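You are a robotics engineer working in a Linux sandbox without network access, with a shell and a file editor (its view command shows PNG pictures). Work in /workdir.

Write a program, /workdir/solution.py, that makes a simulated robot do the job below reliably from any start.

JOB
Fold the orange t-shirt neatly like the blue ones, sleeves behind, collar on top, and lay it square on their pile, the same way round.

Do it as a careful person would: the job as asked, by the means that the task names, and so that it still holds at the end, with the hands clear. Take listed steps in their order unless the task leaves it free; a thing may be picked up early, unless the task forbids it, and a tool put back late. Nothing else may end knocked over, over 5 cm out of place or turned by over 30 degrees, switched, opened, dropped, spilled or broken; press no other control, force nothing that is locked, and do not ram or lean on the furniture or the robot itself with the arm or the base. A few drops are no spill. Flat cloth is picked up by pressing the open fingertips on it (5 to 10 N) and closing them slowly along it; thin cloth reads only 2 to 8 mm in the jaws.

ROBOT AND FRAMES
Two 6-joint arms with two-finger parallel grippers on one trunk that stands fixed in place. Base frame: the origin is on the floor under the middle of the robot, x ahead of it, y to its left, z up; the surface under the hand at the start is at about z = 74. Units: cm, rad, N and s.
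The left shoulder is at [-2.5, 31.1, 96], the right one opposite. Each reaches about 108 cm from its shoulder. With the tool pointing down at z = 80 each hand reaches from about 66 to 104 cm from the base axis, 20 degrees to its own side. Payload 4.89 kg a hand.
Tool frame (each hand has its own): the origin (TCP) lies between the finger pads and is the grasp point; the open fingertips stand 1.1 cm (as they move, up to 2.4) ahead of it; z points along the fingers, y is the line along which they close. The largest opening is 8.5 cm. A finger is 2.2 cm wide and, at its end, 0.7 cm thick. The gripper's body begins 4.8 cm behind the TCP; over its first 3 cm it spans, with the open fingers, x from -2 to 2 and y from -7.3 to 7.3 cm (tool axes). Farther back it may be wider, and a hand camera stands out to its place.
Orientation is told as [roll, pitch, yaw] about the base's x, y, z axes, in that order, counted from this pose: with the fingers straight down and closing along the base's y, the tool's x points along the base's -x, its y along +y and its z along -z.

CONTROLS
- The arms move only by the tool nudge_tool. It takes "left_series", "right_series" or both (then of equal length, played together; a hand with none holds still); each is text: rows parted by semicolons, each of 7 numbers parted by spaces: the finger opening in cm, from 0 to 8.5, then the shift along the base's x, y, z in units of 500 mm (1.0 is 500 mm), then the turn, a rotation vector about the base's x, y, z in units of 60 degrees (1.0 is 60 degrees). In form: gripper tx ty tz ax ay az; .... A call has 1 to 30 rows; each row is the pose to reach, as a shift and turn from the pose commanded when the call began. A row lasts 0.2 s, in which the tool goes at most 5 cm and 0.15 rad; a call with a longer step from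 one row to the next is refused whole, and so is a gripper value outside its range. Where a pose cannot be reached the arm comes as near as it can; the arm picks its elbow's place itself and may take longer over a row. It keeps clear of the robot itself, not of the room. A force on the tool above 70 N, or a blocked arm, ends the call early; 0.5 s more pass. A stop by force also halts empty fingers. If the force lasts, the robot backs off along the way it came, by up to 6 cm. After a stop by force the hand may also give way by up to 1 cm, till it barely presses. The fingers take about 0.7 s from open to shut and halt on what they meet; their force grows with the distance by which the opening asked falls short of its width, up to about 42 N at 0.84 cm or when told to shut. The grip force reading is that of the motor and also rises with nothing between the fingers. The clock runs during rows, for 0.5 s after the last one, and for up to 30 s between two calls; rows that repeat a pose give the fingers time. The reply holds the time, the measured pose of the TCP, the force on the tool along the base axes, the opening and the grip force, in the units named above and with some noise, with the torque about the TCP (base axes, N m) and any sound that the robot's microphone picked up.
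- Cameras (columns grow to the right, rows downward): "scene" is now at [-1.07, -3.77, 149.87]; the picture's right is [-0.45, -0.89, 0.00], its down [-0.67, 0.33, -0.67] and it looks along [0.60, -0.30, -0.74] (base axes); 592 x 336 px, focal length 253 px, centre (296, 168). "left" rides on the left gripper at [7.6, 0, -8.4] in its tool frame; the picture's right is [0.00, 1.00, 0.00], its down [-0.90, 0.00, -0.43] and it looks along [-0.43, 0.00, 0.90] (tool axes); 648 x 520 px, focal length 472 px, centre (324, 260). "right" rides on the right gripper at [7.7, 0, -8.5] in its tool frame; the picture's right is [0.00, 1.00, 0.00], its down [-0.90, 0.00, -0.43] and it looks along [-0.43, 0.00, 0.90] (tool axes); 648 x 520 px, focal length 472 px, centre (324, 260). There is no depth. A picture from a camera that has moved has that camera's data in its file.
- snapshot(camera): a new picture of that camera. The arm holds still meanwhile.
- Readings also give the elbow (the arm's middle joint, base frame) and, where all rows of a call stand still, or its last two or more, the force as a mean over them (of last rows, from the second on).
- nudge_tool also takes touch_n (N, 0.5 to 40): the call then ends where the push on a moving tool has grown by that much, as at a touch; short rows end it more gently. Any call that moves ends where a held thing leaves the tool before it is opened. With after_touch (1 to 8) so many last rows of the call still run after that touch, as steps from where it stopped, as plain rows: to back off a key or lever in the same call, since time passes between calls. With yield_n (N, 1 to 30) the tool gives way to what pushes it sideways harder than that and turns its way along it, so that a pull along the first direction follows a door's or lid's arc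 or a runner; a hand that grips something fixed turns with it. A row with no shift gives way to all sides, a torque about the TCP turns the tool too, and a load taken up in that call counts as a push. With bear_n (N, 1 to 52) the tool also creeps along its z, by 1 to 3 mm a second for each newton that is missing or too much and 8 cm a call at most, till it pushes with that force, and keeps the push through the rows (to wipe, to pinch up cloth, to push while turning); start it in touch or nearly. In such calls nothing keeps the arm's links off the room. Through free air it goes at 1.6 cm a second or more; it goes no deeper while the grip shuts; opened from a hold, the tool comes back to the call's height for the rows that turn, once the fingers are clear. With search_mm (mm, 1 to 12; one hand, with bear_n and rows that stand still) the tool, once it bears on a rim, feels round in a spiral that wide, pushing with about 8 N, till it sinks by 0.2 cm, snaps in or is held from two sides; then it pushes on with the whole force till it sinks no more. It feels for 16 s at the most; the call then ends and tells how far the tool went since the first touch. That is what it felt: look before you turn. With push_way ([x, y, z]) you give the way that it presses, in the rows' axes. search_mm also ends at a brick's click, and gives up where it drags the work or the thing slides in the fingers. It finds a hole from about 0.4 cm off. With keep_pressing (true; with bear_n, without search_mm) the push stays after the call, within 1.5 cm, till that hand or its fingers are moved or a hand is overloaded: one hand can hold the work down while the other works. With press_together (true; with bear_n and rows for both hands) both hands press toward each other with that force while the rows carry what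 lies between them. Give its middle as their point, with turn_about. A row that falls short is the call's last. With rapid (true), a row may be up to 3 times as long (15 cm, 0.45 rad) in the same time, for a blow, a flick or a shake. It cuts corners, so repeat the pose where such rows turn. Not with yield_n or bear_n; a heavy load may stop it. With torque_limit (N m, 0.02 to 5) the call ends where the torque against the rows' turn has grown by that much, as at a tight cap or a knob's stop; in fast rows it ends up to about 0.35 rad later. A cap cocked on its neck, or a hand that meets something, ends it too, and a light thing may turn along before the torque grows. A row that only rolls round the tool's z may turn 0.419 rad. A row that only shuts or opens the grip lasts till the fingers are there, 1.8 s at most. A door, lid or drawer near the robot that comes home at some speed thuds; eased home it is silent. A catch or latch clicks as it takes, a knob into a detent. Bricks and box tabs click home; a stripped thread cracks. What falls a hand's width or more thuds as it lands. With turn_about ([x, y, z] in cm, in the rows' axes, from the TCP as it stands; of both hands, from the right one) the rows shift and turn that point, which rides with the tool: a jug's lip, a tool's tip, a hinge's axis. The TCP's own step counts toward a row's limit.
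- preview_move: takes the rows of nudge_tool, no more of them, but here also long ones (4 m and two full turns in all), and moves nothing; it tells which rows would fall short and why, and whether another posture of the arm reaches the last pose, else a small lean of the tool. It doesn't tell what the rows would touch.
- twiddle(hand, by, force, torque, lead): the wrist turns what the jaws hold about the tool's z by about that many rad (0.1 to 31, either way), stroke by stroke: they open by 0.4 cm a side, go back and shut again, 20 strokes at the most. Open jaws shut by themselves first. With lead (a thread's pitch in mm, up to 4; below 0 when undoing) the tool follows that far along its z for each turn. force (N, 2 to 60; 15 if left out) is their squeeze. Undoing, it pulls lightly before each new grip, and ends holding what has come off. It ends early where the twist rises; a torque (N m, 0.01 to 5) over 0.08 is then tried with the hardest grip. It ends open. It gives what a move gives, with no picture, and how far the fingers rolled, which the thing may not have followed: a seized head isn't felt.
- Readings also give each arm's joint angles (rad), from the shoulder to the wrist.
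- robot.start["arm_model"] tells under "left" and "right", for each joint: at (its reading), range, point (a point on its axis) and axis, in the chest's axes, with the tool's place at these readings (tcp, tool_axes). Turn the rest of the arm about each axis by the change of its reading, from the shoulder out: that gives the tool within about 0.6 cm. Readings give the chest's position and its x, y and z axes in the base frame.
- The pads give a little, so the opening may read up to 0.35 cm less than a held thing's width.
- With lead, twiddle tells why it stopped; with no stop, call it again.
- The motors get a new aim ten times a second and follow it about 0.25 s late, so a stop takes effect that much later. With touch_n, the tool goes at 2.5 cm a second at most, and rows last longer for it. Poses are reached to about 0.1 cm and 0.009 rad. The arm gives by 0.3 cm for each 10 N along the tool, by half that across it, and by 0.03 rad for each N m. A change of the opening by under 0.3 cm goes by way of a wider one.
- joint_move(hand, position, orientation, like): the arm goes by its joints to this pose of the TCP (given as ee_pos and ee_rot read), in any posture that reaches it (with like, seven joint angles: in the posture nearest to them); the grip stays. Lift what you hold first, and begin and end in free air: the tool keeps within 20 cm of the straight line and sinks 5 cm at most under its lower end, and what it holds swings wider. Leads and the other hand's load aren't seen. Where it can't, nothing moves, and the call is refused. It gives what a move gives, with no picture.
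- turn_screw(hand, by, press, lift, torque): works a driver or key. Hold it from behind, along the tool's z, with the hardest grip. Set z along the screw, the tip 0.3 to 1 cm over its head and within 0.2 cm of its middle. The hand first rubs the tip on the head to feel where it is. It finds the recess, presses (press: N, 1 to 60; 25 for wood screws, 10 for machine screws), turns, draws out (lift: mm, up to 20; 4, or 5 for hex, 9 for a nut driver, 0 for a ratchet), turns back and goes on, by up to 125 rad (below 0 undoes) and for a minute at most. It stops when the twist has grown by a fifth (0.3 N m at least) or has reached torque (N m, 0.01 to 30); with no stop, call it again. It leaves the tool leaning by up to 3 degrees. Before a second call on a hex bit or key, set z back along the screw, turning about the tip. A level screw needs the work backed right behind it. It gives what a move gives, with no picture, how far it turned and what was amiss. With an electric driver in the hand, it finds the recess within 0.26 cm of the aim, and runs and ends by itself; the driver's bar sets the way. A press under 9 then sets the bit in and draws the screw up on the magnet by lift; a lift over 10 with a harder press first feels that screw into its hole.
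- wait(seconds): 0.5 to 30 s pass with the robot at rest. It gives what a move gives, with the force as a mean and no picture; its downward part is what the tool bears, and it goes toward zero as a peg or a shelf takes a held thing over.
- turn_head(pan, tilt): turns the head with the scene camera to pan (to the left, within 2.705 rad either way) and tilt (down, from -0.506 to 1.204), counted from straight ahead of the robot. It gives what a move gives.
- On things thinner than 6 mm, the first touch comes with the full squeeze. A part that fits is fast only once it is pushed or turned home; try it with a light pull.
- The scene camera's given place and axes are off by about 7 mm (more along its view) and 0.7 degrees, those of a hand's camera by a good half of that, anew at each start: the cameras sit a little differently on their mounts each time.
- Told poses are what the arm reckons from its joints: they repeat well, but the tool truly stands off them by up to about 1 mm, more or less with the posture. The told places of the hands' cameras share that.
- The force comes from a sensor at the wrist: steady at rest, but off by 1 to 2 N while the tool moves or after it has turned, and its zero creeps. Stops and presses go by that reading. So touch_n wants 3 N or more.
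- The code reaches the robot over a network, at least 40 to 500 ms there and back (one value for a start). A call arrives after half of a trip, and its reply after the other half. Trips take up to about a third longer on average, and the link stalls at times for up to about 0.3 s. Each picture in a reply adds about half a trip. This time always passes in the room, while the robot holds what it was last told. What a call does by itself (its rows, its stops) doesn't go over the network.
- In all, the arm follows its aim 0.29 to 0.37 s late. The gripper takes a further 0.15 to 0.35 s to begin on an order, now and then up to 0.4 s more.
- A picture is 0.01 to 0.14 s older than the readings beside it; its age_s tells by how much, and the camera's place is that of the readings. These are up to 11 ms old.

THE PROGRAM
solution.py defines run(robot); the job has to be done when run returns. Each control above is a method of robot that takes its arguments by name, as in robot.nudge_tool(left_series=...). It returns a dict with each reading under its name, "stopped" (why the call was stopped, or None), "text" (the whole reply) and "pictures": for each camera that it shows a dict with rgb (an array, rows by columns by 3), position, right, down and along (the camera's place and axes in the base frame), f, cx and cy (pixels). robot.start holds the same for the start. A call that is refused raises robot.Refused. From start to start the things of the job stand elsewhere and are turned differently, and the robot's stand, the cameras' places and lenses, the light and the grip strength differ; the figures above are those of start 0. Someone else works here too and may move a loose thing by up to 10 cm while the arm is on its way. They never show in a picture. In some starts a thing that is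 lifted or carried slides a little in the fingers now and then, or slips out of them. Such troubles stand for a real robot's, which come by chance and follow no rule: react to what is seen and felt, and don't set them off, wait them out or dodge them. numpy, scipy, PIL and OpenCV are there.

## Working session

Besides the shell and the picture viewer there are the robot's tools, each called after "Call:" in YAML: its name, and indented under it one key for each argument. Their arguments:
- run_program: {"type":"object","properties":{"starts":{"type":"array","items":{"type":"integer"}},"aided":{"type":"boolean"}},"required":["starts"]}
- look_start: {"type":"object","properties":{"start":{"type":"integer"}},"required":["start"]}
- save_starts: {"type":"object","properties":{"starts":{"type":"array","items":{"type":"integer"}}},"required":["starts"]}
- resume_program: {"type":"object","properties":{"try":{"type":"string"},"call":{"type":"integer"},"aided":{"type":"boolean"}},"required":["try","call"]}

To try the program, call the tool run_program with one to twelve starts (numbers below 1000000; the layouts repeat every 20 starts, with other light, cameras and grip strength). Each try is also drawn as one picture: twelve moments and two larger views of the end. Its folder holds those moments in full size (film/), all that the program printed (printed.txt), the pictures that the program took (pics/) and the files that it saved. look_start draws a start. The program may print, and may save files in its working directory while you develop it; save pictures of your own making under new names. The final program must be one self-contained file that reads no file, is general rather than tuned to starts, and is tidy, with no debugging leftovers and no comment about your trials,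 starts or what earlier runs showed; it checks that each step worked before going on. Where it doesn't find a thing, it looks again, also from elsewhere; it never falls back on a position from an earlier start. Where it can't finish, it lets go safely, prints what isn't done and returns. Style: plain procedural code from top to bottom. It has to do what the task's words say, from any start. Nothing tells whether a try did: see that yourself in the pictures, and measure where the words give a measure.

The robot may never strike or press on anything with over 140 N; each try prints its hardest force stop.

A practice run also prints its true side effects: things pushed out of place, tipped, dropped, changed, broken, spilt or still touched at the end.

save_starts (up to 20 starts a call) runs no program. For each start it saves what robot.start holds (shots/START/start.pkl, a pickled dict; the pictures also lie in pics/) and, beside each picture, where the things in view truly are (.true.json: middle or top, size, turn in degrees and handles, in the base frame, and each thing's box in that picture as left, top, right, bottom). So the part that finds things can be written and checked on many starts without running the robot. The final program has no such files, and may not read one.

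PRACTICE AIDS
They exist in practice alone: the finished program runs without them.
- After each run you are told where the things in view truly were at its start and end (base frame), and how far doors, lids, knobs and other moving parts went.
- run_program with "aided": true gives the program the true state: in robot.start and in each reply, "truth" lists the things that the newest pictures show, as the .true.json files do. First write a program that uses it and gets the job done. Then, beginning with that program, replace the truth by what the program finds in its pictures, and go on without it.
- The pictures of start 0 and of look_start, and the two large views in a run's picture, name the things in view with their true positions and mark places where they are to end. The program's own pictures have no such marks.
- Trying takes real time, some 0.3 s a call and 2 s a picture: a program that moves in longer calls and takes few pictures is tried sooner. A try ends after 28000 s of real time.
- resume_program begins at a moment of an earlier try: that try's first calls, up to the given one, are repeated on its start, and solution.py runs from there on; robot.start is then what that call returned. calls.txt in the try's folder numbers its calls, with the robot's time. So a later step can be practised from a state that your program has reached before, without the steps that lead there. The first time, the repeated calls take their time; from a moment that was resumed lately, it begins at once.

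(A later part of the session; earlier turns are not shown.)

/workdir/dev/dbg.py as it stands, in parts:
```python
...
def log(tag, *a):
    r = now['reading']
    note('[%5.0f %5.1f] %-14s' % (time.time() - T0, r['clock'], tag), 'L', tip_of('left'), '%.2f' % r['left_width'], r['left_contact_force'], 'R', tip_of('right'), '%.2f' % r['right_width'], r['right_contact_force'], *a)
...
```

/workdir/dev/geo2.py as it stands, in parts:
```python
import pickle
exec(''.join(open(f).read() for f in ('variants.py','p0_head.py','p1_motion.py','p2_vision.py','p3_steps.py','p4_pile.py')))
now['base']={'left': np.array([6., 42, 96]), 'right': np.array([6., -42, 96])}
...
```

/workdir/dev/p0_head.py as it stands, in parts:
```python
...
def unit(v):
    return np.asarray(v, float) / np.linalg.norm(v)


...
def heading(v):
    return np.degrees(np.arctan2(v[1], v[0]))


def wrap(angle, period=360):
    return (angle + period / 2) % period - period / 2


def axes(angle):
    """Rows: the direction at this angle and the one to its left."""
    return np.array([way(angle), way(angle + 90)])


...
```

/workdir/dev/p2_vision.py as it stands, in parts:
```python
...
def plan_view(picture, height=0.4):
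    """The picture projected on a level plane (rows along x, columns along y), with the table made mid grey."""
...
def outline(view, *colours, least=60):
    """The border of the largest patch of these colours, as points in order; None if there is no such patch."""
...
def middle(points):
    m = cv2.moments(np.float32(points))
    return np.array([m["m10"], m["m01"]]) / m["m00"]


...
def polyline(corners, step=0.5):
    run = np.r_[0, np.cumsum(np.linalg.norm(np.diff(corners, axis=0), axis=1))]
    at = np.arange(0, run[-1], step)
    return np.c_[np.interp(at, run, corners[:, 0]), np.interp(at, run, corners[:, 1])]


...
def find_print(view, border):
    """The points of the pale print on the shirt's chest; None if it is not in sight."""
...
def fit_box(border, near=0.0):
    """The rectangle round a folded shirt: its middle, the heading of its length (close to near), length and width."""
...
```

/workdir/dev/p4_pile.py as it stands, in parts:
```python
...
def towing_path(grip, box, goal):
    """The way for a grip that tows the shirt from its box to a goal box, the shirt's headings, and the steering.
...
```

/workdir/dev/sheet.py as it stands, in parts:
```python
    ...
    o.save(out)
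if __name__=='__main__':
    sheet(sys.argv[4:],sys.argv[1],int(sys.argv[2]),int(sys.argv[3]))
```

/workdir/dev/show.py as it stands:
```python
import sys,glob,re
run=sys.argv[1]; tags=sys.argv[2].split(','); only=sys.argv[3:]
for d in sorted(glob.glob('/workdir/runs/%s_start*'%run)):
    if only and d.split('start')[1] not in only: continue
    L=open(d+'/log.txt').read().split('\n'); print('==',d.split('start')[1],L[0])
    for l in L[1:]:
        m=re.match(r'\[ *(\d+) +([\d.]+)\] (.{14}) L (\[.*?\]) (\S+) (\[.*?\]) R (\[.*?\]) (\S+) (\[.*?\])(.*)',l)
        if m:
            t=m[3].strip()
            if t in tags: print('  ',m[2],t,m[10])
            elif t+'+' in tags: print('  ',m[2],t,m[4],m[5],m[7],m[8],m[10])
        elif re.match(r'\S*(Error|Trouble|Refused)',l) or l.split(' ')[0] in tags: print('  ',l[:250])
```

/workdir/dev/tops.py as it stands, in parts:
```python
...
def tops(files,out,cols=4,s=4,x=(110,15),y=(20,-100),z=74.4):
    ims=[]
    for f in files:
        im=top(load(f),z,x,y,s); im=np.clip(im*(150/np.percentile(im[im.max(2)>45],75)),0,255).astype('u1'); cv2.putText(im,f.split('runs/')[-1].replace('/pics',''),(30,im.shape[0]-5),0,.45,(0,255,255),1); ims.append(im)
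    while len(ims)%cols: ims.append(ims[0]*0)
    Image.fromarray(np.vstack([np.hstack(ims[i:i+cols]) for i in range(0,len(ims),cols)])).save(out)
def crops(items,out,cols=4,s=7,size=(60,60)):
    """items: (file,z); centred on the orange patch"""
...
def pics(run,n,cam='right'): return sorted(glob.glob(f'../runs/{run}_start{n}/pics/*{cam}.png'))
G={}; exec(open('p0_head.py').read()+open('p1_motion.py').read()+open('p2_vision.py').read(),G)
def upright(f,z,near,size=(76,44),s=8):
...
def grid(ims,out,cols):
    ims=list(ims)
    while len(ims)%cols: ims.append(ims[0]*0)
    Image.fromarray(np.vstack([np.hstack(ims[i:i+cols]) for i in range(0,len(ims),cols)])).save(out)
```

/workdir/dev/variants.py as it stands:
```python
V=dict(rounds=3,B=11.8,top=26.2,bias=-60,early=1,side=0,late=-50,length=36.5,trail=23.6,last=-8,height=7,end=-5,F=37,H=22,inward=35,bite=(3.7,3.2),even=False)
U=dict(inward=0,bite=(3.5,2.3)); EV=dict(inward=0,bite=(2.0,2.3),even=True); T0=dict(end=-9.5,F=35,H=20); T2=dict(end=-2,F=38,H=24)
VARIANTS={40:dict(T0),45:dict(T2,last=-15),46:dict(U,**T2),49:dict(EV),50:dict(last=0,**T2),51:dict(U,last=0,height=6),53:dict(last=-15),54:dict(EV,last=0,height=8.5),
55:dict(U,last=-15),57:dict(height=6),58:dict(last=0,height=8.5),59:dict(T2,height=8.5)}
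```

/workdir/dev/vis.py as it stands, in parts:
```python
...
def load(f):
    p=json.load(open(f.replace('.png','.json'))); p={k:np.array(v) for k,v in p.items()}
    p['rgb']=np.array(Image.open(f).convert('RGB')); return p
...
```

```bash
cd /workdir/dev; python3 show.py 018 strip,package,swing,steering,pile,end,trouble
```

```text
== 40 40 {'end': -9.5, 'F': 35, 'H': 20}
   104.1 strip  [61.5, -39.8] 57.6 66.7 28.5 -1.3 17.2
   127.3 package  [62.5, -37.4] 59.5 35.9 29.8
   131.5 pile  [52.7, -89.8] 9.3 35.7 27.5
   swing 18 9.1 [-23.9, -6.7]
   142.8 pile  [51.3, -84.8] 25.8 35.7 27.5
   steering [-20.3, -11.3] -140.6 [43.6, -101.5]
   169.3 pile  [51.4, -84.5] 24.9 35.7 27.5
   169.3 end  [-0.3, 2.8] 8.6 37.0 28.9
   180.6 pile  [51.9, -88.9] 4.9 35.7 27.5
   180.6 end  [-0.2, 2.7] 7.2 36.7 28.7
== 45 45 {'end': -2, 'F': 38, 'H': 24, 'last': -15}
   112.8 strip  [60.9, -28.7] 50.0 68.2 27.4 -1.0 17.7
   139.3 package  [67.7, -20.4] 50.9 36.0 29.8
   143.6 pile  [53.0, -69.0] -10.6 35.6 27.5
   swing 29 2.8 [-22.0, -13.0]
   156.9 pile  [52.7, -59.3] 17.2 35.6 27.5
   <run_path>.Trouble: the right hand holds no cloth
   166.1 trouble 
== 46 46 {'inward': 0, 'bite': (3.5, 2.3), 'end': -2, 'F': 38, 'H': 24}
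   107.4 strip  [63.5, -36.3] 57.4 65.7 27.3 -0.1 17.5
   131.1 package  [68.3, -28.0] 61.5 37.9 28.9
   135.4 pile  [58.5, -81.8] -11.9 35.7 27.7
   swing 38 3.3 [-29.5, -7.6]
   148.3 pile  [58.0, -71.1] 19.6 35.7 27.7
   steering [-17.0, -24.8] -141.9 [47.5, -87.7]
   175.0 pile  [58.6, -70.3] 17.9 35.7 27.7
   175.0 end  [0.2, 1.2] 4.3 37.7 29.4
   187.9 pile  [58.0, -78.8] -15.2 35.7 27.7
   187.9 end  [0.1, 1.0] 2.8 37.6 29.4
== 49 49 {'inward': 0, 'bite': (2.0, 2.3), 'even': True}
   114.1 strip  [56.5, -50.2] 64.7 67.2 27.0 -1.0 17.8
   <run_path>.Trouble: the left hand fell short
   118.5 trouble 
== 50 50 {'last': 0, 'end': -2, 'F': 38, 'H': 24}
   104.1 strip  [59.7, -41.3] 54.8 67.5 27.9 0.2 17.7
   127.3 package  [65.9, -32.6] 55.5 36.8 30.6
   131.4 pile  [47.2, -80.8] -10.1 35.8 27.6
   swing 27 5.4 [-40.6, 1.0]
   143.3 pile  [47.2, -73.6] 12.6 35.8 27.6
   steering [-30.8, -11.4] -140.5 [35.5, -88.7]
   168.2 pile  [47.3, -73.4] 12.8 35.8 27.6
   168.2 end  [0.8, 2.0] 3.3 37.0 29.9
   179.3 pile  [46.3, -79.8] -14.6 35.8 27.6
   179.3 end  [1.1, 1.8] 1.4 36.8 29.8
== 51 51 {'inward': 0, 'bite': (3.5, 2.3), 'last': 0, 'height': 6}
   105.7 strip  [59.5, -43.3] 59.5 67.5 27.5 -1.6 17.7
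   131.0 package  [62.1, -36.5] 64.9 35.8 30.0
   135.2 pile  [47.9, -89.9] 5.9 35.6 27.4
   swing 16 12.8 [-39.8, 1.6]
   146.1 pile  [47.1, -85.9] 19.6 35.6 27.4
   steering [-35.0, -4.1] -138.6 [37.8, -102.7]
   172.7 pile  [44.3, -91.1] 17.8 35.6 27.4
   172.7 end  [3.2, 5.5] 8.1 33.8 28.4
   183.3 pile  [43.6, -96.1] -0.8 35.6 27.4
   183.3 end  [3.7, 5.8] 5.7 33.0 27.8
== 53 53 {'last': -15}
   113.0 strip  [68.5, -33.1] 60.2 66.9 26.5 -0.9 17.4
   138.8 package  [72.4, -27.0] 61.5 34.8 29.1
   143.3 pile  [61.1, -75.8] -3.1 36.2 28.0
   swing 24 4.7 [-27.3, -14.8]
   156.4 pile  [60.7, -68.5] 18.3 36.2 28.0
   steering [-20.8, -23.3] -140.4 [51.2, -83.6]
   184.8 pile  [60.7, -68.4] 18.0 36.2 28.0
   184.8 end  [0.1, 2.3] 6.3 36.4 28.7
   197.1 pile  [60.3, -73.6] -4.0 36.2 28.0
   197.1 end  [0.2, 2.2] 6.0 36.2 28.7
== 54 54 {'inward': 0, 'bite': (2.0, 2.3), 'even': True, 'last': 0, 'height': 8.5}
   113.2 strip  [64.0, -40.5] 60.4 68.4 26.7 -0.0 17.8
   138.2 package  [68.0, -32.8] 63.9 36.6 29.6
   142.0 pile  [56.5, -84.1] 4.8 36.4 28.0
   swing 22 7.4 [-36.6, 0.5]
   155.0 pile  [56.5, -81.5] 16.5 36.4 28.0
   steering [-16.3, -25.3] -142.5 [44.5, -98.1]
   182.9 pile  [56.5, -81.3] 16.7 36.4 28.0
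   182.9 end  [1.5, 2.0] 2.6 37.4 29.1
   195.0 pile  [56.6, -84.5] 3.3 36.4 28.0
   195.0 end  [1.5, 1.8] 2.0 37.1 29.1
== 55 55 {'inward': 0, 'bite': (3.5, 2.3), 'last': -15}
   105.9 strip  [60.5, -45.1] 62.7 68.3 28.1 -1.7 17.5
   128.8 package  [63.7, -37.6] 66.2 37.0 29.3
   132.3 pile  [57.4, -89.4] -5.2 35.9 27.9
   swing 31 3.2 [-28.0, -13.9]
   144.0 pile  [57.0, -81.6] 20.3 35.9 27.9
   steering [-15.5, -29.3] -140.5 [47.2, -98.4]
   169.7 pile  [53.3, -87.6] 11.6 35.9 27.9
   169.7 end  [4.4, 6.1] 12.7 33.8 27.9
   180.3 pile  [51.5, -94.4] -12.3 35.9 27.9
   180.3 end  [4.6, 6.7] 15.1 33.9 27.7
== 57 57 {'height': 6}
   115.7 strip  [61.8, -31.1] 51.9 66.3 27.4 -0.9 17.5
   140.4 package  [66.3, -25.5] 52.0 35.6 29.5
   145.7 pile  [48.0, -79.1] -8.7 35.6 27.6
   swing 27 9.7 [-25.6, -5.9]
   158.7 pile  [47.8, -70.8] 12.3 35.6 27.6
   steering [-16.8, -19.5] -140.7 [36.5, -85.1]
   188.6 pile  [42.7, -76.7] 5.4 35.6 27.6
   188.6 end  [5.1, 5.9] 8.8 33.6 28.0
   200.6 pile  [40.3, -82.7] -15.9 35.6 27.6
   200.6 end  [5.4, 6.3] 10.1 33.4 27.6
== 58 58 {'last': 0, 'height': 8.5}
   106.8 strip  [61.1, -38.3] 54.0 67.5 27.7 -1.0 17.7
   130.8 package  [65.2, -30.9] 59.3 36.2 29.5
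   135.1 pile  [48.7, -83.7] 5.4 35.2 27.2
   swing 18 12.0 [-34.4, 1.9]
   145.9 pile  [48.1, -79.7] 18.6 35.2 27.2
   steering [-25.0, -10.4] -141.2 [38.1, -95.2]
   172.9 pile  [48.2, -79.5] 18.1 35.2 27.2
   172.9 end  [1.3, 2.0] 3.9 36.3 29.1
   183.5 pile  [48.2, -83.4] 3.5 35.2 27.2
   183.5 end  [1.3, 1.8] 2.4 36.0 28.9
== 59 59 {'end': -2, 'F': 38, 'H': 24, 'height': 8.5}
   112.5 strip  [66.6, -38.6] 65.4 67.2 26.6 -1.9 17.0
   136.5 package  [70.6, -28.9] 67.6 36.7 28.1
   140.8 pile  [62.7, -80.2] 4.6 35.4 27.4
   swing 26 6.1 [-31.9, -5.8]
   153.3 pile  [60.8, -72.1] 29.2 35.4 27.4
   steering [-27.8, -11.1] -143.5 [53.3, -88.6]
   179.9 pile  [60.9, -71.5] 27.1 35.4 27.4
   179.9 end  [0.2, 1.3] 4.3 37.3 28.2
   191.7 pile  [61.6, -77.6] 2.6 35.4 27.4
   191.7 end  [0.2, 1.1] 3.5 37.0 28.2
```

```bash
cd /workdir/dev; cat > v1.py <<'E'
from tops import *
it=[]
for n in (40,46,50,53,54,58,59,51,55,57):
    p=pics('018',n); it.append((p[-1],78.8))
crops(it,'/tmp/a.png',5,7,(50,42))
ims=[upright(pics('018',n)[7],1.4,60,(46,38),7) for n in (40,46,50,53,54,58,59,51,55,57,45)]
grid(ims,'/tmp/b.png',6)
E
python3 v1.py
```

```text
(no output)
```

View /tmp/a.png

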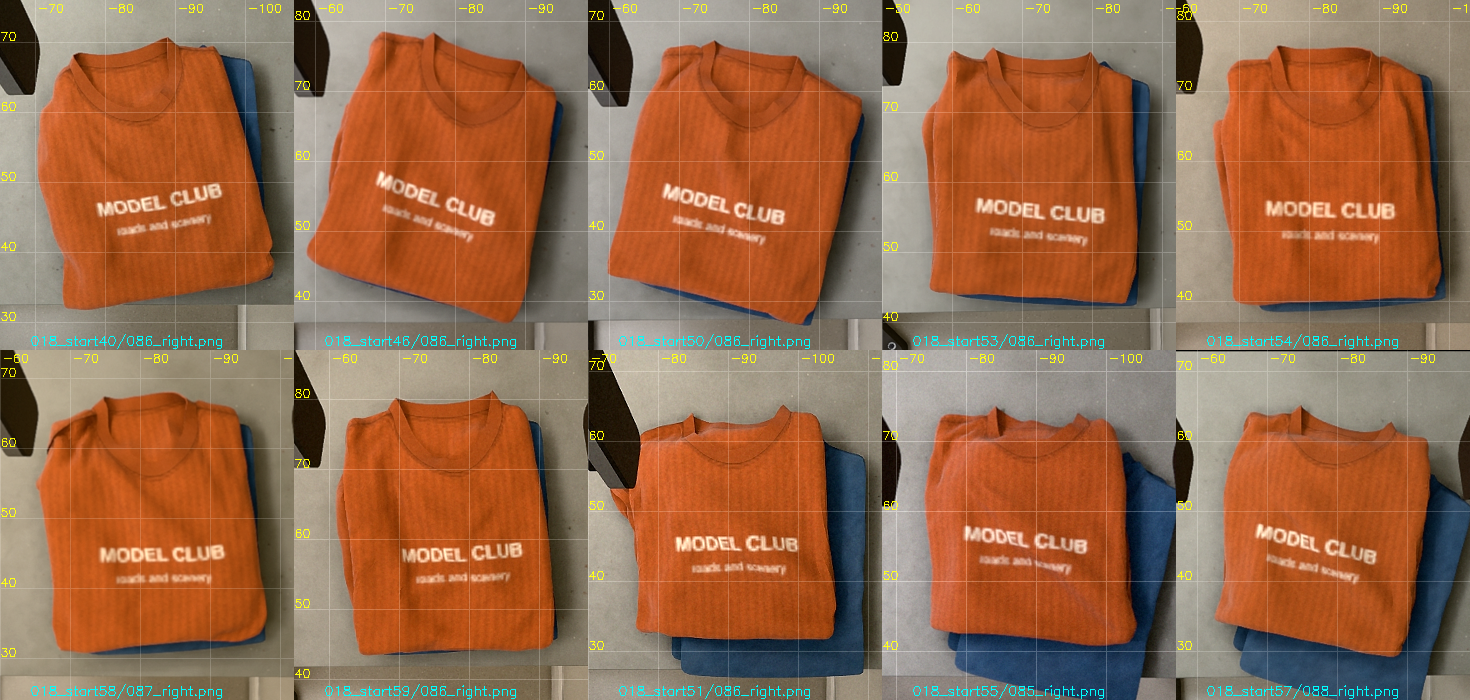

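View /tmp/b.png

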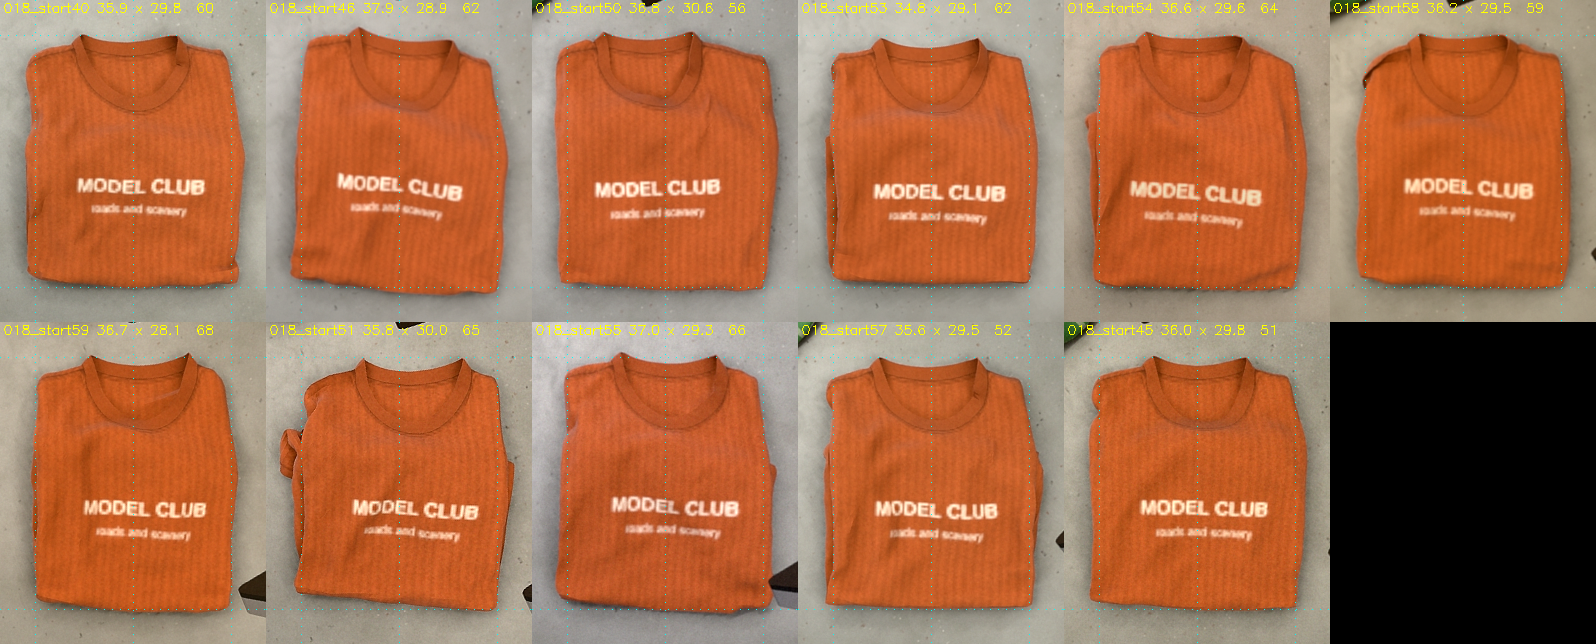

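```bash
cd /workdir/dev; for n in 40 45 46 49 50 51 53 54 55 57 58 59; do echo == $n; grep -E 'shoulders|fold pinch|swung|expected|corner|towing|towed|pushed|trouble' ../runs/018_start$n/log.txt | head -8 | sed -E 's/^\[[^]]*\]//; /swung|expected|corner|tow|pushed/s/ L \[[^]]*\] [0-9.-]+ \[[^]]*\]//; /shoulders|fold/s/([LR]) \[[^]]*, ([0-9.]+)\]/\1 \2/g; /expected/s/(R \[[^]]*\] [0-9.-]+ \[[^]]*\]).*/\1/; s/  +/ /g' | cut -c1-130; done
```

```text
== 40
 shoulders L 74.4 0.27 [-1.6, -2.1, 8.3] R 74.3 0.36 [-1.2, -2.5, 7.3]
 fold pinch L 74.4 0.57 [1.6, -1.5, 8.9] R 74.5 0.69 [0.6, -1.9, 6.5]
 swung R [63.5, -78.0, 77.6] 0.00 [2.0, -4.7, 7.3]
 expected R [63.3, -77.8, 87.1] 0.00 [0.0, -0.6, -0.8]
 corner R [65.4, -55.6, 74.7] 0.57 [1.2, -1.6, 7.0] [65.3, -55.7]
 towing R [51.8, -88.9, 79.8] 0.48 [0.1, 0.7, -0.5] 33.6
 towed R [43.5, -101.5, 79.1] 0.48 [1.0, 1.6, 0.5]
 pushed R [62.4, -72.6, 74.5] 0.00 [-0.1, 0.8, -0.5]
== 45
 shoulders L 74.3 0.36 [-0.3, -1.4, 6.6] R 74.2 0.65 [-5.3, -2.3, 8.1]
 fold pinch L 74.3 0.76 [0.7, -0.4, 6.1] R 74.4 0.72 [-3.7, -1.0, 5.7]
 swung R [65.8, -55.3, 77.5] 0.00 [-2.9, -4.3, 8.3]
 expected R [65.6, -55.0, 87.2] 0.00 [-2.9, -0.6, -0.3]
 corner R [67.8, -38.9, 75.3] 0.00 [-2.4, -0.5, 0.9] [67.8, -38.9]
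 trouble L [40.0, 24.0, 106.0] 8.47 [-0.7, 0.7, -0.4] R [67.8, -38.9, 75.3] 0.00 [-2.4, -0.5, 0.9]
== 46
 shoulders L 74.4 0.34 [-0.3, -0.9, 7.2] R 74.2 0.46 [-1.7, -2.7, 7.4]
 fold pinch L 74.5 0.53 [-0.7, -1.1, 7.9] R 74.6 0.61 [0.9, -1.8, 6.5]
 swung R [69.7, -63.5, 77.6] 0.00 [0.4, -5.2, 10.0]
 expected R [69.5, -63.3, 87.2] 0.00 [-0.2, -1.1, -0.2]
 corner R [71.8, -47.2, 74.9] 0.80 [-0.3, -3.2, 3.6] [71.6, -47.4]
 towing R [58.1, -78.4, 80.0] 0.72 [-0.5, -0.9, 0.7] 33.4
 towed R [47.5, -87.6, 79.1] 0.76 [0.1, -0.9, 3.3]
 pushed R [73.9, -67.6, 74.4] 0.00 [-0.3, -0.1, 1.3]
== 49
 shoulders L 74.6 0.20 [0.0, -1.8, 7.6] R 74.2 0.52 [0.8, -1.4, 8.4]
 trouble L [41.3, -44.7, 84.9] 6.05 [-0.2, 0.5, 0.1] R [65.4, -57.5, 85.7] 6.05 [0.8, 0.5, 0.1]
== 50
 shoulders L 74.3 0.24 [1.4, -1.0, 7.4] R 74.3 0.24 [0.8, -3.4, 6.8]
 fold pinch L 74.4 0.63 [0.6, -1.8, 7.3] R 74.5 0.80 [1.2, -3.0, 7.8]
 swung R [60.1, -68.0, 77.6] 0.00 [0.8, -4.0, 8.7]
 expected R [60.0, -67.9, 87.4] 0.00 [0.8, -1.0, 1.1]
 corner R [67.6, -51.4, 74.6] 0.35 [1.6, -1.8, 5.2] [67.6, -51.6]
 towing R [46.2, -79.0, 79.9] 0.28 [1.8, -1.4, 1.9] 21.0
 towed R [35.5, -88.7, 79.2] 0.28 [2.3, -1.3, 2.7]
 pushed R [61.8, -68.0, 74.5] 0.00 [0.8, -0.6, 1.3]
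== 51
 shoulders L 74.7 0.72 [1.6, -3.1, 7.8] R 74.3 0.30 [-1.5, -3.9, 7.1]
 fold pinch L 74.6 0.76 [0.5, 0.0, 7.9] R 74.4 0.72 [-0.6, -2.7, 6.5]
 swung R [59.6, -79.6, 77.6] 0.00 [0.6, -6.0, 6.8]
 expected R [59.6, -79.5, 87.2] 0.00 [-1.2, -1.4, 0.1]
 corner R [67.6, -54.9, 74.8] 0.76 [-0.7, -4.3, 5.6] [67.5, -54.9]
 towing R [47.1, -89.1, 79.5] 0.68 [-2.1, -2.7, 1.6] 25.3
 towed R [37.8, -102.6, 79.2] 0.72 [-1.3, -1.8, 2.8]
 pushed R [55.5, -78.7, 74.7] 0.00 [-2.6, 2.4, 13.4]
== 53
 shoulders L 74.4 0.32 [-0.9, -2.4, 6.9] R 74.2 0.53 [6.1, -0.9, 6.5]
 fold pinch L 74.5 0.64 [0.4, -0.4, 6.9] R 74.4 0.64 [6.3, -0.6, 9.1]
 swung R [73.1, -63.0, 77.6] 0.00 [5.3, -4.2, 9.1]
 expected R [72.9, -63.0, 87.2] 0.00 [3.6, -0.1, 0.9]
 corner R [75.9, -44.3, 74.7] 0.71 [5.6, -0.1, 4.6] [75.8, -44.5]
 towing R [61.5, -74.4, 79.8] 0.71 [6.6, 1.3, 1.1] 31.4
 towed R [51.2, -83.6, 79.1] 0.71 [8.4, 1.3, 2.5]
 pushed R [74.5, -60.6, 74.5] 0.00 [3.0, 1.5, 1.6]
== 54
 shoulders L 74.5 0.25 [-0.7, 1.2, 6.7] R 75.0 0.21 [2.0, 0.7, 7.9]
 fold pinch L 74.3 0.65 [2.0, -0.5, 8.0] R 75.3 0.21 [3.1, 0.8, 8.2]
 swung R [67.1, -70.9, 77.7] 0.00 [2.4, -1.1, 6.8]
 expected R [67.1, -70.8, 87.7] 0.00 [2.3, 0.4, 4.9]
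 corner R [72.1, -52.9, 75.5] 0.21 [2.9, 0.4, 7.4] [72.0, -52.9]
 towing R [57.0, -88.2, 80.7] 0.21 [3.9, 2.1, 9.9] 32.4
 towed R [44.5, -98.1, 79.1] 0.21 [4.9, 2.2, 11.2]
 pushed R [67.9, -68.9, 74.5] 0.00 [0.5, 2.1, 5.9]
== 55
 shoulders L 74.7 0.20 [2.3, -1.0, 8.7] R 74.3 0.53 [-0.4, -3.0, 6.2]
 fold pinch L 74.4 0.71 [0.9, -0.8, 7.6] R 74.6 0.41 [0.5, -2.7, 6.2]
 swung R [68.2, -73.4, 77.7] 0.00 [0.4, -4.7, 7.4]
 expected R [68.1, -73.4, 87.5] 0.00 [0.4, -1.8, 1.9]
 corner R [69.0, -56.2, 75.1] 0.27 [0.8, -2.6, 4.7] [68.9, -56.3]
 towing R [58.2, -89.0, 80.0] 0.24 [0.4, -1.2, 4.3] 36.6
 towed R [47.2, -98.4, 79.2] 0.24 [1.7, -1.1, 5.6]
 pushed R [67.0, -78.9, 75.0] 0.00 [-2.9, 4.6, 28.4]
== 57
 shoulders L 74.2 0.27 [-0.4, -1.8, 7.2] R 74.3 0.53 [0.8, -1.4, 6.8]
 fold pinch L 74.4 0.87 [1.3, -0.8, 5.9] R 74.5 0.65 [0.4, -0.5, 7.9]
 swung R [60.6, -66.1, 77.6] 0.00 [1.3, -4.6, 7.5]
 expected R [60.5, -65.9, 87.3] 0.00 [-0.4, -0.4, -0.6]
 corner R [66.9, -43.6, 74.7] 0.65 [1.4, -1.3, 5.9] [66.8, -43.7]
 towing R [48.4, -75.4, 79.5] 0.65 [1.1, 1.2, -0.1] 24.5
 towed R [36.5, -85.1, 79.2] 0.65 [3.0, 1.4, 0.1]
 pushed R [56.8, -68.3, 75.1] 0.00 [-2.0, 8.5, 32.4]
== 58
 shoulders L 74.3 0.35 [-0.3, -1.3, 5.8] R 74.4 0.32 [1.1, -0.6, 6.4]
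 fold pinch L 74.3 0.48 [-0.1, -0.6, 7.1] R 74.7 0.24 [2.2, -1.3, 6.4]
 swung R [60.1, -72.4, 77.6] 0.00 [1.7, -3.4, 8.1]
 expected R [60.1, -72.3, 87.5] 0.00 [0.7, -0.6, 2.7]
 corner R [67.8, -49.1, 75.0] 0.24 [1.9, -1.0, 5.5] [67.8, -49.1]
 towing R [48.7, -83.0, 80.6] 0.24 [1.8, 0.2, 4.7] 27.0
 towed R [38.2, -95.2, 79.1] 0.24 [1.9, 0.4, 6.0]
 pushed R [59.5, -67.6, 74.6] 0.00 [-0.9, -0.1, 2.5]
== 59
 shoulders L 74.5 0.23 [0.9, -0.4, 8.0] R 74.2 0.32 [3.2, -4.0, 7.6]
 fold pinch L 74.5 0.64 [2.7, -1.7, 7.5] R 74.5 0.48 [4.4, -2.5, 5.9]
 swung R [72.2, -65.1, 77.6] 0.00 [4.5, -5.2, 7.0]
 expected R [72.1, -64.9, 87.1] 0.00 [2.0, -1.8, 0.3]
 corner R [75.0, -46.4, 74.7] 0.64 [3.4, -1.4, 5.0] [75.0, -46.6]
 towing R [60.9, -77.1, 80.2] 0.64 [3.0, -1.1, 0.2] 36.9
 towed R [53.3, -88.6, 79.2] 0.64 [4.1, -0.5, 2.1]
 pushed R [73.6, -62.5, 74.5] 0.00 [0.9, -0.9, 0.5]
```

```bash
cd /workdir/dev; cat > v1.py <<'E'
from tops import *
p=pics('018',45); tops([p[8],p[9]],'/tmp/a1.png',2,7,(90,30),(-25,-90),76.5)
a=np.array(Image.open('/tmp/a1.png'))
ims=[cv2.resize(load(f)['rgb'],(486,390)) for n in (58,55,40) for f in pics('018',n,'left')[-2:]]
b=np.vstack([np.hstack(ims[0::2]),np.hstack(ims[1::2])])
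c=np.zeros((a.shape[0],b.shape[1],3),'u1'); c[:,:a.shape[1]]=a
Image.fromarray(np.vstack([c,b])).save('/tmp/a.png')
E
python3 v1.py
```

```text
(no output)
```

View /tmp/a.png

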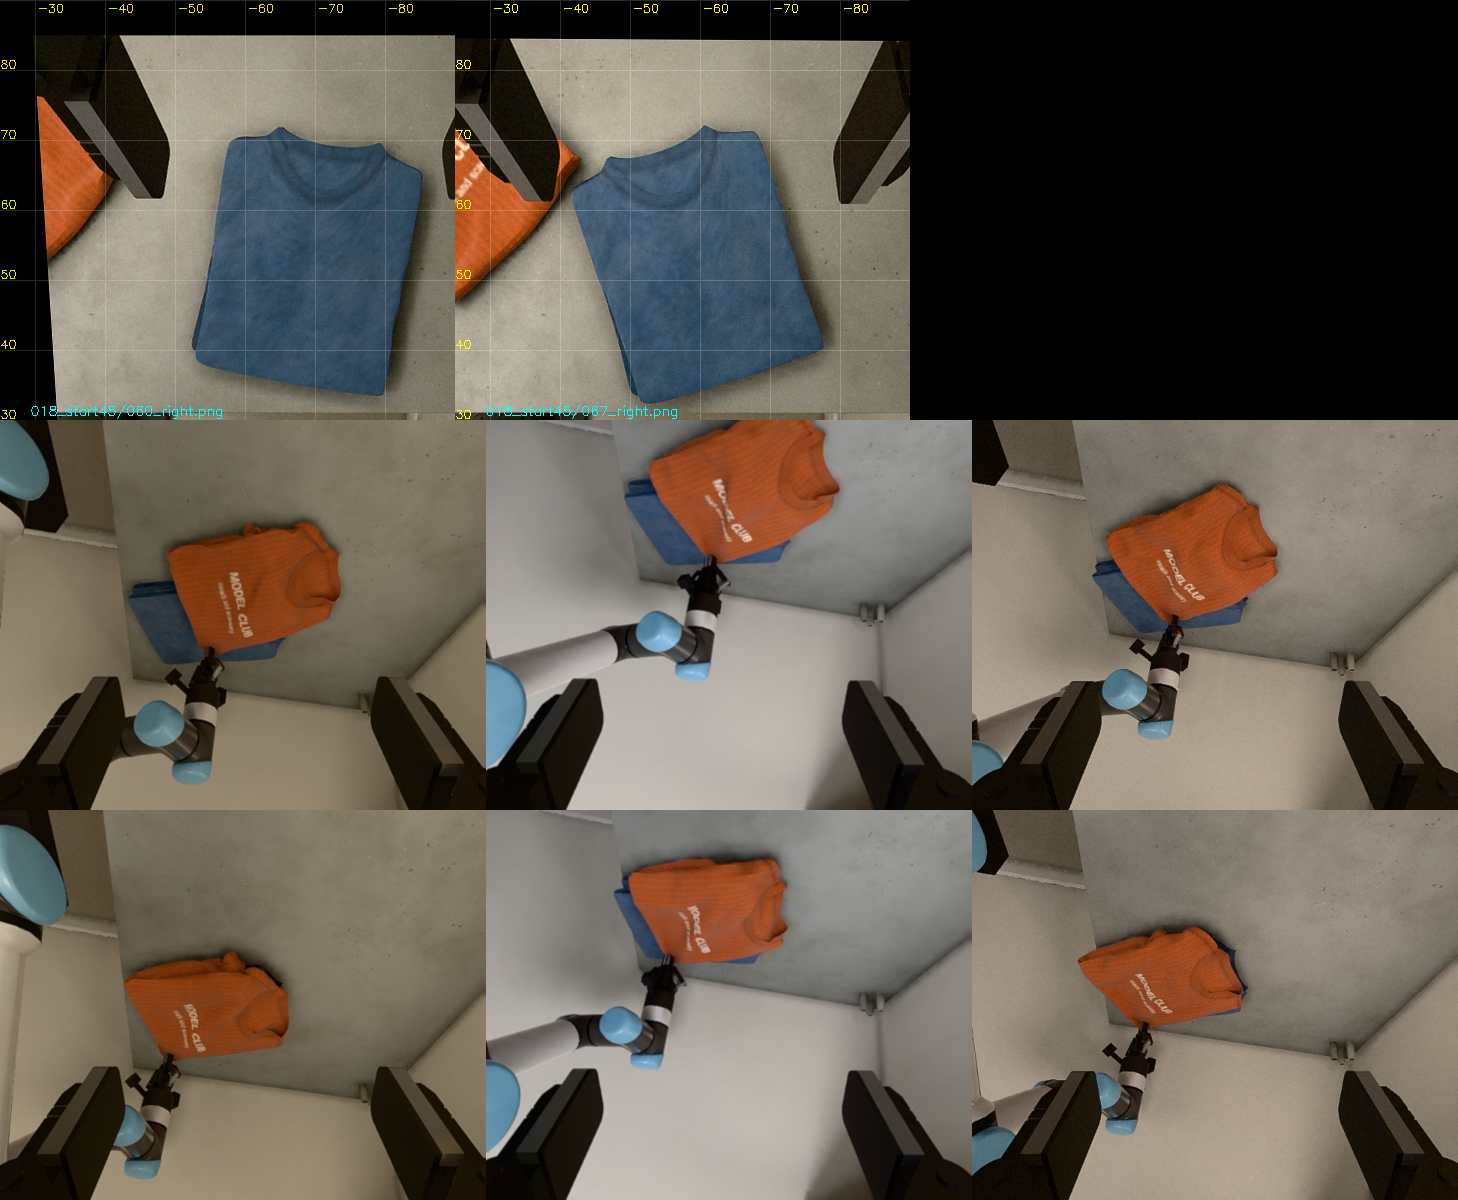

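```bash
cd /workdir/dev; cat > v1.py <<'E'
from tops import *
ims=[upright(pics('018',n)[6],1.0,60,(74,38),7) for n in (40,46,50,53,54,58,59,51,55,57,45,49)]
grid(ims,'/tmp/b.png',6)
E
python3 v1.py
```

```text
(no output)
```

View /tmp/b.png

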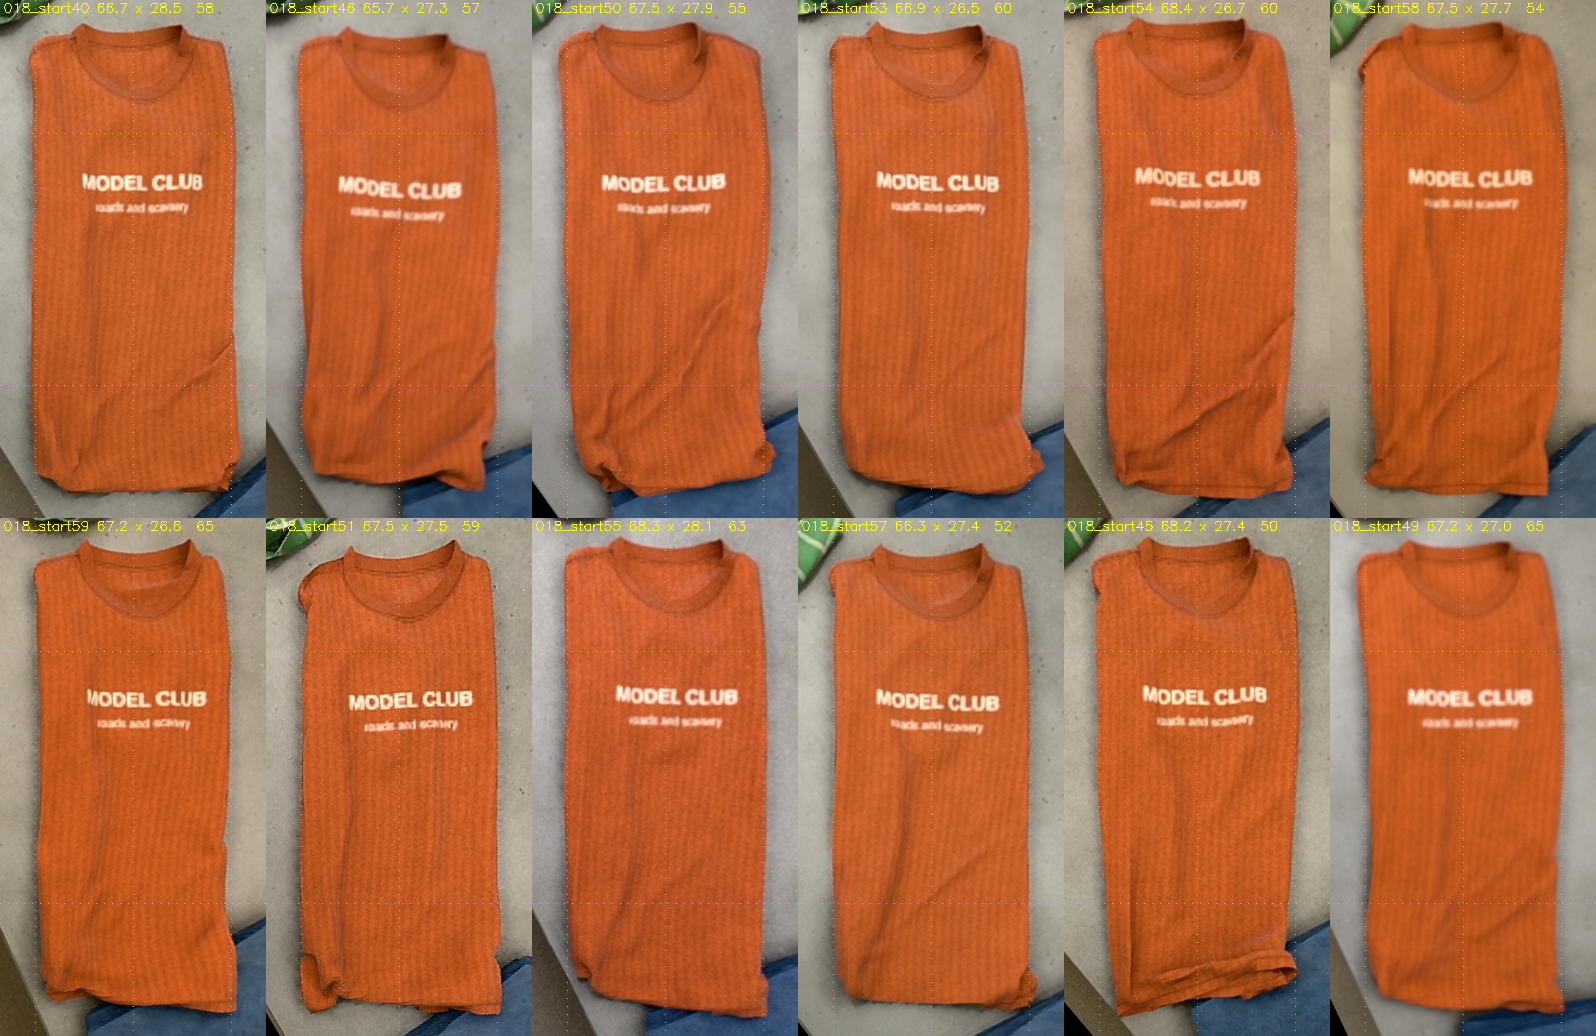

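```bash
cd /workdir/dev; tail -3 ../runs/018_start49/calls.txt | cut -c1-300; ls ../runs/018_start49/film ../runs/018_start49/pics | tr '\n' ' '; grep -E 'fold pinch|tucked' ../runs/015_start49/log.txt ../runs/018_start5[159]/log.txt | cut -c1-170; python3 - <<'E'
import pickle,numpy as np
s=pickle.load(open('../shots/49/start.pkl','rb'))
for h in ('left','right'): print(h, s['arm_model'][h])
from PIL import Image
import glob
f=sorted(glob.glob('../runs/018_start49/pics/*scene.png'))[-1]
Image.open(f).resize((1184,672)).save('/tmp/a.png')
E
```

```text
34 114.3 s snapshot
35 118.5 s nudge_tool
36 118.7 s snapshot
../runs/018_start49/film: 00_0s.png 01_16s.png 02_27s.png 03_41s.png 04_49s.png 05_63s.png 06_74s.png 07_90s.png 08_95s.png 09_110s.png 10_118s.png 11_119s.png  ../runs/018_start49/pics: 000_left.json 000_left.png 000_right.json 000_right.png 000_scene.json 000_scene.png 002_right.json 002_right.png 005_right.json 005_right.png 007_right.json 007_right.png 014_left.json 014_left.png 026_right.json 026_right.png 035_right.json 035_right.png 048_right.json 048_right.png 051_scene.json 051_scene.png ../runs/015_start49/log.txt:[ 2240 128.2] fold pinch     L [45.5, -48.1, 74.6] 0.72 [0.5, -1.4, 8.8] R [65.2, -57.2, 74.5] 0.68 [2.6, -0.5, 6.4]
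../runs/015_start49/log.txt:[ 2448 136.8] tucked         L [40.9, -55.2, 76.0] 0.68 [-0.9, 1.0, 0.7] R [61.7, -64.9, 76.2] 0.65 [1.8, 0.7, 0.6] -8.5
../runs/018_start51/log.txt:[ 1819 114.0] fold pinch     L [48.3, -39.9, 74.6] 0.76 [0.5, 0.0, 7.9] R [68.2, -51.6, 74.4] 0.72 [-0.6, -2.7, 6.5]
../runs/018_start51/log.txt:[ 1994 123.2] tucked         L [45.4, -43.8, 76.1] 0.76 [0.1, 0.9, 0.6] R [65.6, -56.0, 76.2] 0.72 [-1.9, -2.7, 0.7] -5
../runs/018_start55/log.txt:[ 1626 114.5] fold pinch     L [49.0, -41.8, 74.4] 0.71 [0.9, -0.8, 7.6] R [70.1, -52.6, 74.6] 0.41 [0.5, -2.7, 6.2]
../runs/018_start55/log.txt:[ 1771 122.8] tucked         L [46.0, -45.9, 76.0] 0.68 [0.2, 0.0, 0.7] R [67.9, -57.3, 76.4] 0.36 [0.1, -1.7, 3.5] -5
../runs/018_start59/log.txt:[ 1748 121.3] fold pinch     L [55.7, -36.9, 74.5] 0.64 [2.7, -1.7, 7.5] R [75.5, -45.9, 74.5] 0.48 [4.4, -2.5, 5.9]
../runs/018_start59/log.txt:[ 1909 129.7] tucked         L [54.2, -38.4, 76.0] 0.60 [0.5, 1.1, 0.7] R [74.6, -47.7, 76.2] 0.44 [2.9, -2.1, 1.2] -2
left {'at': [0.55693, 0.45571, 0.0, 1.31127, 1.76121, 1.57045, 0.55868], 'range': [[-2.96706, 2.96706], [-1.65806, 1.95477], [0.0, 0.0], [0.03491, 2.86234], [-1.15192, 4.76475], [-2.96706, 2.96706], [-3.05433, 3.05433]], 'point': [[6.0, 42.0, 0.0], [-1.3, 30.29, 0.0], [-1.3, 30.29, 0.0], [21.51, 31.52, 38.16], [54.14, 11.19, 30.52], [47.43, 0.41, 30.52], [55.87, -4.85, 20.47]], 'axis': [[0.0, 0.0, -1.0], [0.5287, 0.8488, 0.0], [0.0, 0.0, 0.0], [0.5287, 0.8488, 0.0], [-0.5287, -0.8488, 0.0], [0.8488, -0.5287, -0.0057], [0.005, -0.0027, 1.0]], 'slides': [False, False, False, False, False, False, False], 'tcp': [55.8, -4.81, 6.26], 'tool_axes': [[-1.0, -0.0016, 0.005], [-0.0016, 1.0, 0.0027], [-0.005, 0.0027, -1.0]]}
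right {'at': [-0.65939, -0.18692, 0.0, 2.06804, 1.88286, 1.57027, -0.65886], 'range': [[-2.96706, 2.96706], [-1.65806, 1.95477], [0.0, 0.0], [0.03491, 2.86234], [-1.15192, 4.76475], [-2.96706, 2.96706], [-3.05433, 3.05433]], 'point': [[6.0, -42.0, 0.0], [14.46, -31.09, 0.0], [14.46, -31.09, 0.0], [0.19, -36.61, 41.76], [29.69, -59.48, 29.79], [37.47, -49.44, 29.79], [45.39, -55.57, 19.81]], 'axis': [[0.0, 0.0, 1.0], [0.6127, 0.7903, 0.0], [0.0, 0.0, 0.0], [0.6127, 0.7903, 0.0], [-0.6127, -0.7903, 0.0], [-0.7903, 0.6127, -0.0018], [0.0018, -0.0006, -1.0]], 'slides': [False, False, False, False, False, False, False], 'tcp': [45.42, -55.58, 5.6], 'tool_axes': [[-1.0, 0.0005, -0.0018], [0.0005, 1.0, -0.0006], [0.0018, -0.0006, -1.0]]}
```

View /tmp/a.png

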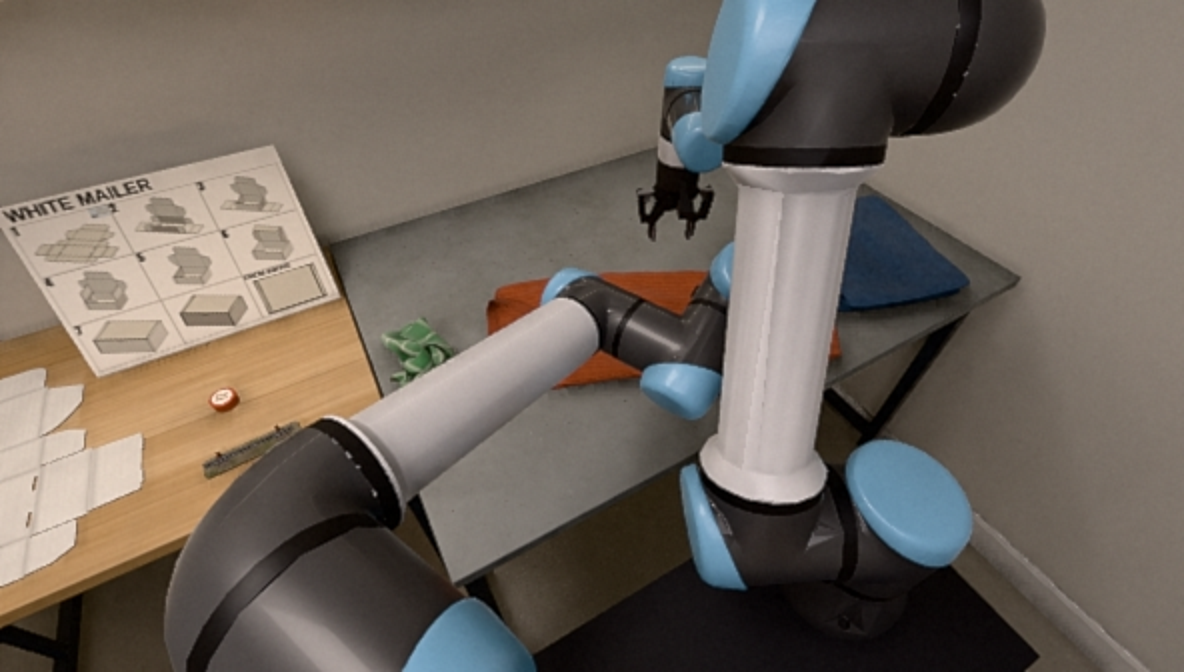

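```bash
cd /workdir/dev; cat > fit3.py <<'E'
from tops import *
import re
exec(''.join(open(f).read() for f in ('variants.py','p0_head.py','p1_motion.py','p2_vision.py','p3_steps.py','p4_pile.py')))
def fit_box2(border,near):
    c,a,L,W=fit_box(border,near)
    for _ in range(2):
        l=(border-c)@axes(a).T
        fl=[l[(abs(l[:,0]+1.5)<0.39*L)&(s*l[:,1]>0)] for s in (1,-1)]; end=l[(l[:,0]<0)&(abs(l[:,1])<0.4*W)]
        sl=[np.polyfit(*f.T,1) for f in fl]; e=np.polyfit(end[:,1],end[:,0],1)
    return np.degrees([sl[0][0],sl[1][0],-e[0]]).round(1)
def logs(run,n,tag):
    return [eval('['+re.sub(r'(?<=[\d\]]) (?=[-\d\[])',',',m[2].strip())+']')+[eval(m[1])] for l in open(f'../runs/{run}_start{n}/log.txt') if (m:=re.match(r'\[[^]]*\] '+tag+r' +L .* R (\[.*?\]) \S+ \[.*?\](.*)',l))]
def pr(view,b,box):
    p=find_print(view,b); l=(p-box[0])@axes(box[1]).T; 
    r=cv2.minAreaRect(np.float32(l)); return np.round(r[0],1),round(wrap(r[2],90),1)
if __name__=='__main__':
  D=[]
  for n in (40,46,50,53,54,58,59):
    P=pics('018',n); v=plan_view(load(P[7]),1.6); b=outline(v,'orange'); box=fit_box(b,60)
    v2=plan_view(load(P[-2]),5.5); b2=outline(v2,'orange'); box2=fit_box(b2,20)
    grip=np.array(logs('018',n,'corner')[0][0]); pile=logs('018',n,'pile')[1]; pile=(np.array(pile[0]),pile[1]); pk=logs('018',n,'package')[0]; pk=(np.array(pk[0]),pk[1])
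    path,ang,st=towing_path(grip,pk,pile)
    c0,c1=middle(b),middle(b2)
    print(n,'before',fit_box2(b,60),pr(v,b,box),'after',fit_box2(b2,20),pr(v2,b2,box2),'grip',((grip-box[0])@axes(box[1]).T).round(1),((path[-1]-box2[0])@axes(box2[1]).T).round(1),'cen',((c0-box[0])@axes(box[1]).T).round(1),((c1-box2[0])@axes(box2[1]).T).round(1))
    D.append((grip,c0,path,c1,st))
  for L in (22,24,26,28,30):
    e=[]
    for grip,c0,path,c1,st in D:
        ax=grip+L*unit(c0-grip)
        for p in polyline(np.r_[[grip],path],.1): ax=p+L*unit(ax-p)
        e.append(heading(c1-path[-1])-heading(ax-path[-1]))
    print(L,np.round(e,1),np.mean(e).round(1),np.std(e).round(1))
E
python3 fit3.py
```

```text
40 before [-0.9  1.  -0.8] (array([-4.9, -1.1]), -1.7) after [-2.7  2.  -4.1] (array([-5.8, -0.7]), -3.7) grip [-14.3 -11.7] [-16.2 -12.7] cen [-0.5  0. ] [-0.7 -0.1]
46 before [-2.8  2.4 -4.5] (array([-4.9,  0.1]), -5.7) after [-2.4  2.8 -4.5] (array([-5.2, -0.1]), -8.1) grip [-15.5 -12.2] [-17.1 -13.2] cen [-0.9  0.1] [-0.5 -0.1]
50 before [ 1.1 -1.3 -2.2] (array([-5.4,  1.1]), 1.4) after [-0.2 -0.1 -3.3] (array([-5.6,  1. ]), -1.6) grip [-14.7 -12.2] [-16.4 -13.3] cen [-0.4  0.1] [-0.3 -0.1]
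53 before [-1.7  1.8 -0.6] (array([-6.1, -1.1]), -1.5) after [-0.1 -0.1 -5.5] (array([-6.4, -0.9]), -7.3) grip [-13.8 -11.4] [-15.3 -12.1] cen [-0.8  0.1] [-0.3 -0.1]
54 before [-1.   0.8 -1.5] (array([-6. ,  0.3]), -5.9) after [-0.8  0.6 -3.7] (array([-6.6,  0.2]), -6.9) grip [-16.3 -12.5] [-18.6 -13.7] cen [-0.7  0.1] [-0.6 -0. ]
58 before [-2.   1.9 -2.1] (array([-5.2, -0.7]), -3.5) after [-1.5  1.4 -2.5] (array([-6.2, -1.1]), -5.3) grip [-14.3 -11.5] [-16.5 -12.7] cen [-0.7 -0.1] [-0.5 -0.1]
59 before [-0.3  0.6 -3.2] (array([-5.1, -1.6]), -1.9) after [-1.4  1.4 -5. ] (array([-5.6, -2.1]), -3.3) grip [-14.7 -10.8] [-15.8 -12. ] cen [-0.6 -0.1] [-0.5 -0.2]
22 [8.3 3.7 4.3 6.4 4.1 3.5 4.3] 4.9 1.6
24 [7.1 2.  2.9 4.6 2.3 2.3 3. ] 3.5 1.7
26 [6.1 0.3 1.5 2.9 0.5 1.2 1.8] 2.0 1.8
28 [ 5.  -1.2  0.2  1.3 -1.1  0.   0.6] 0.7 2.0
30 [ 4.  -2.7 -1.  -0.2 -2.7 -1.1 -0.6] -0.6 2.1
```

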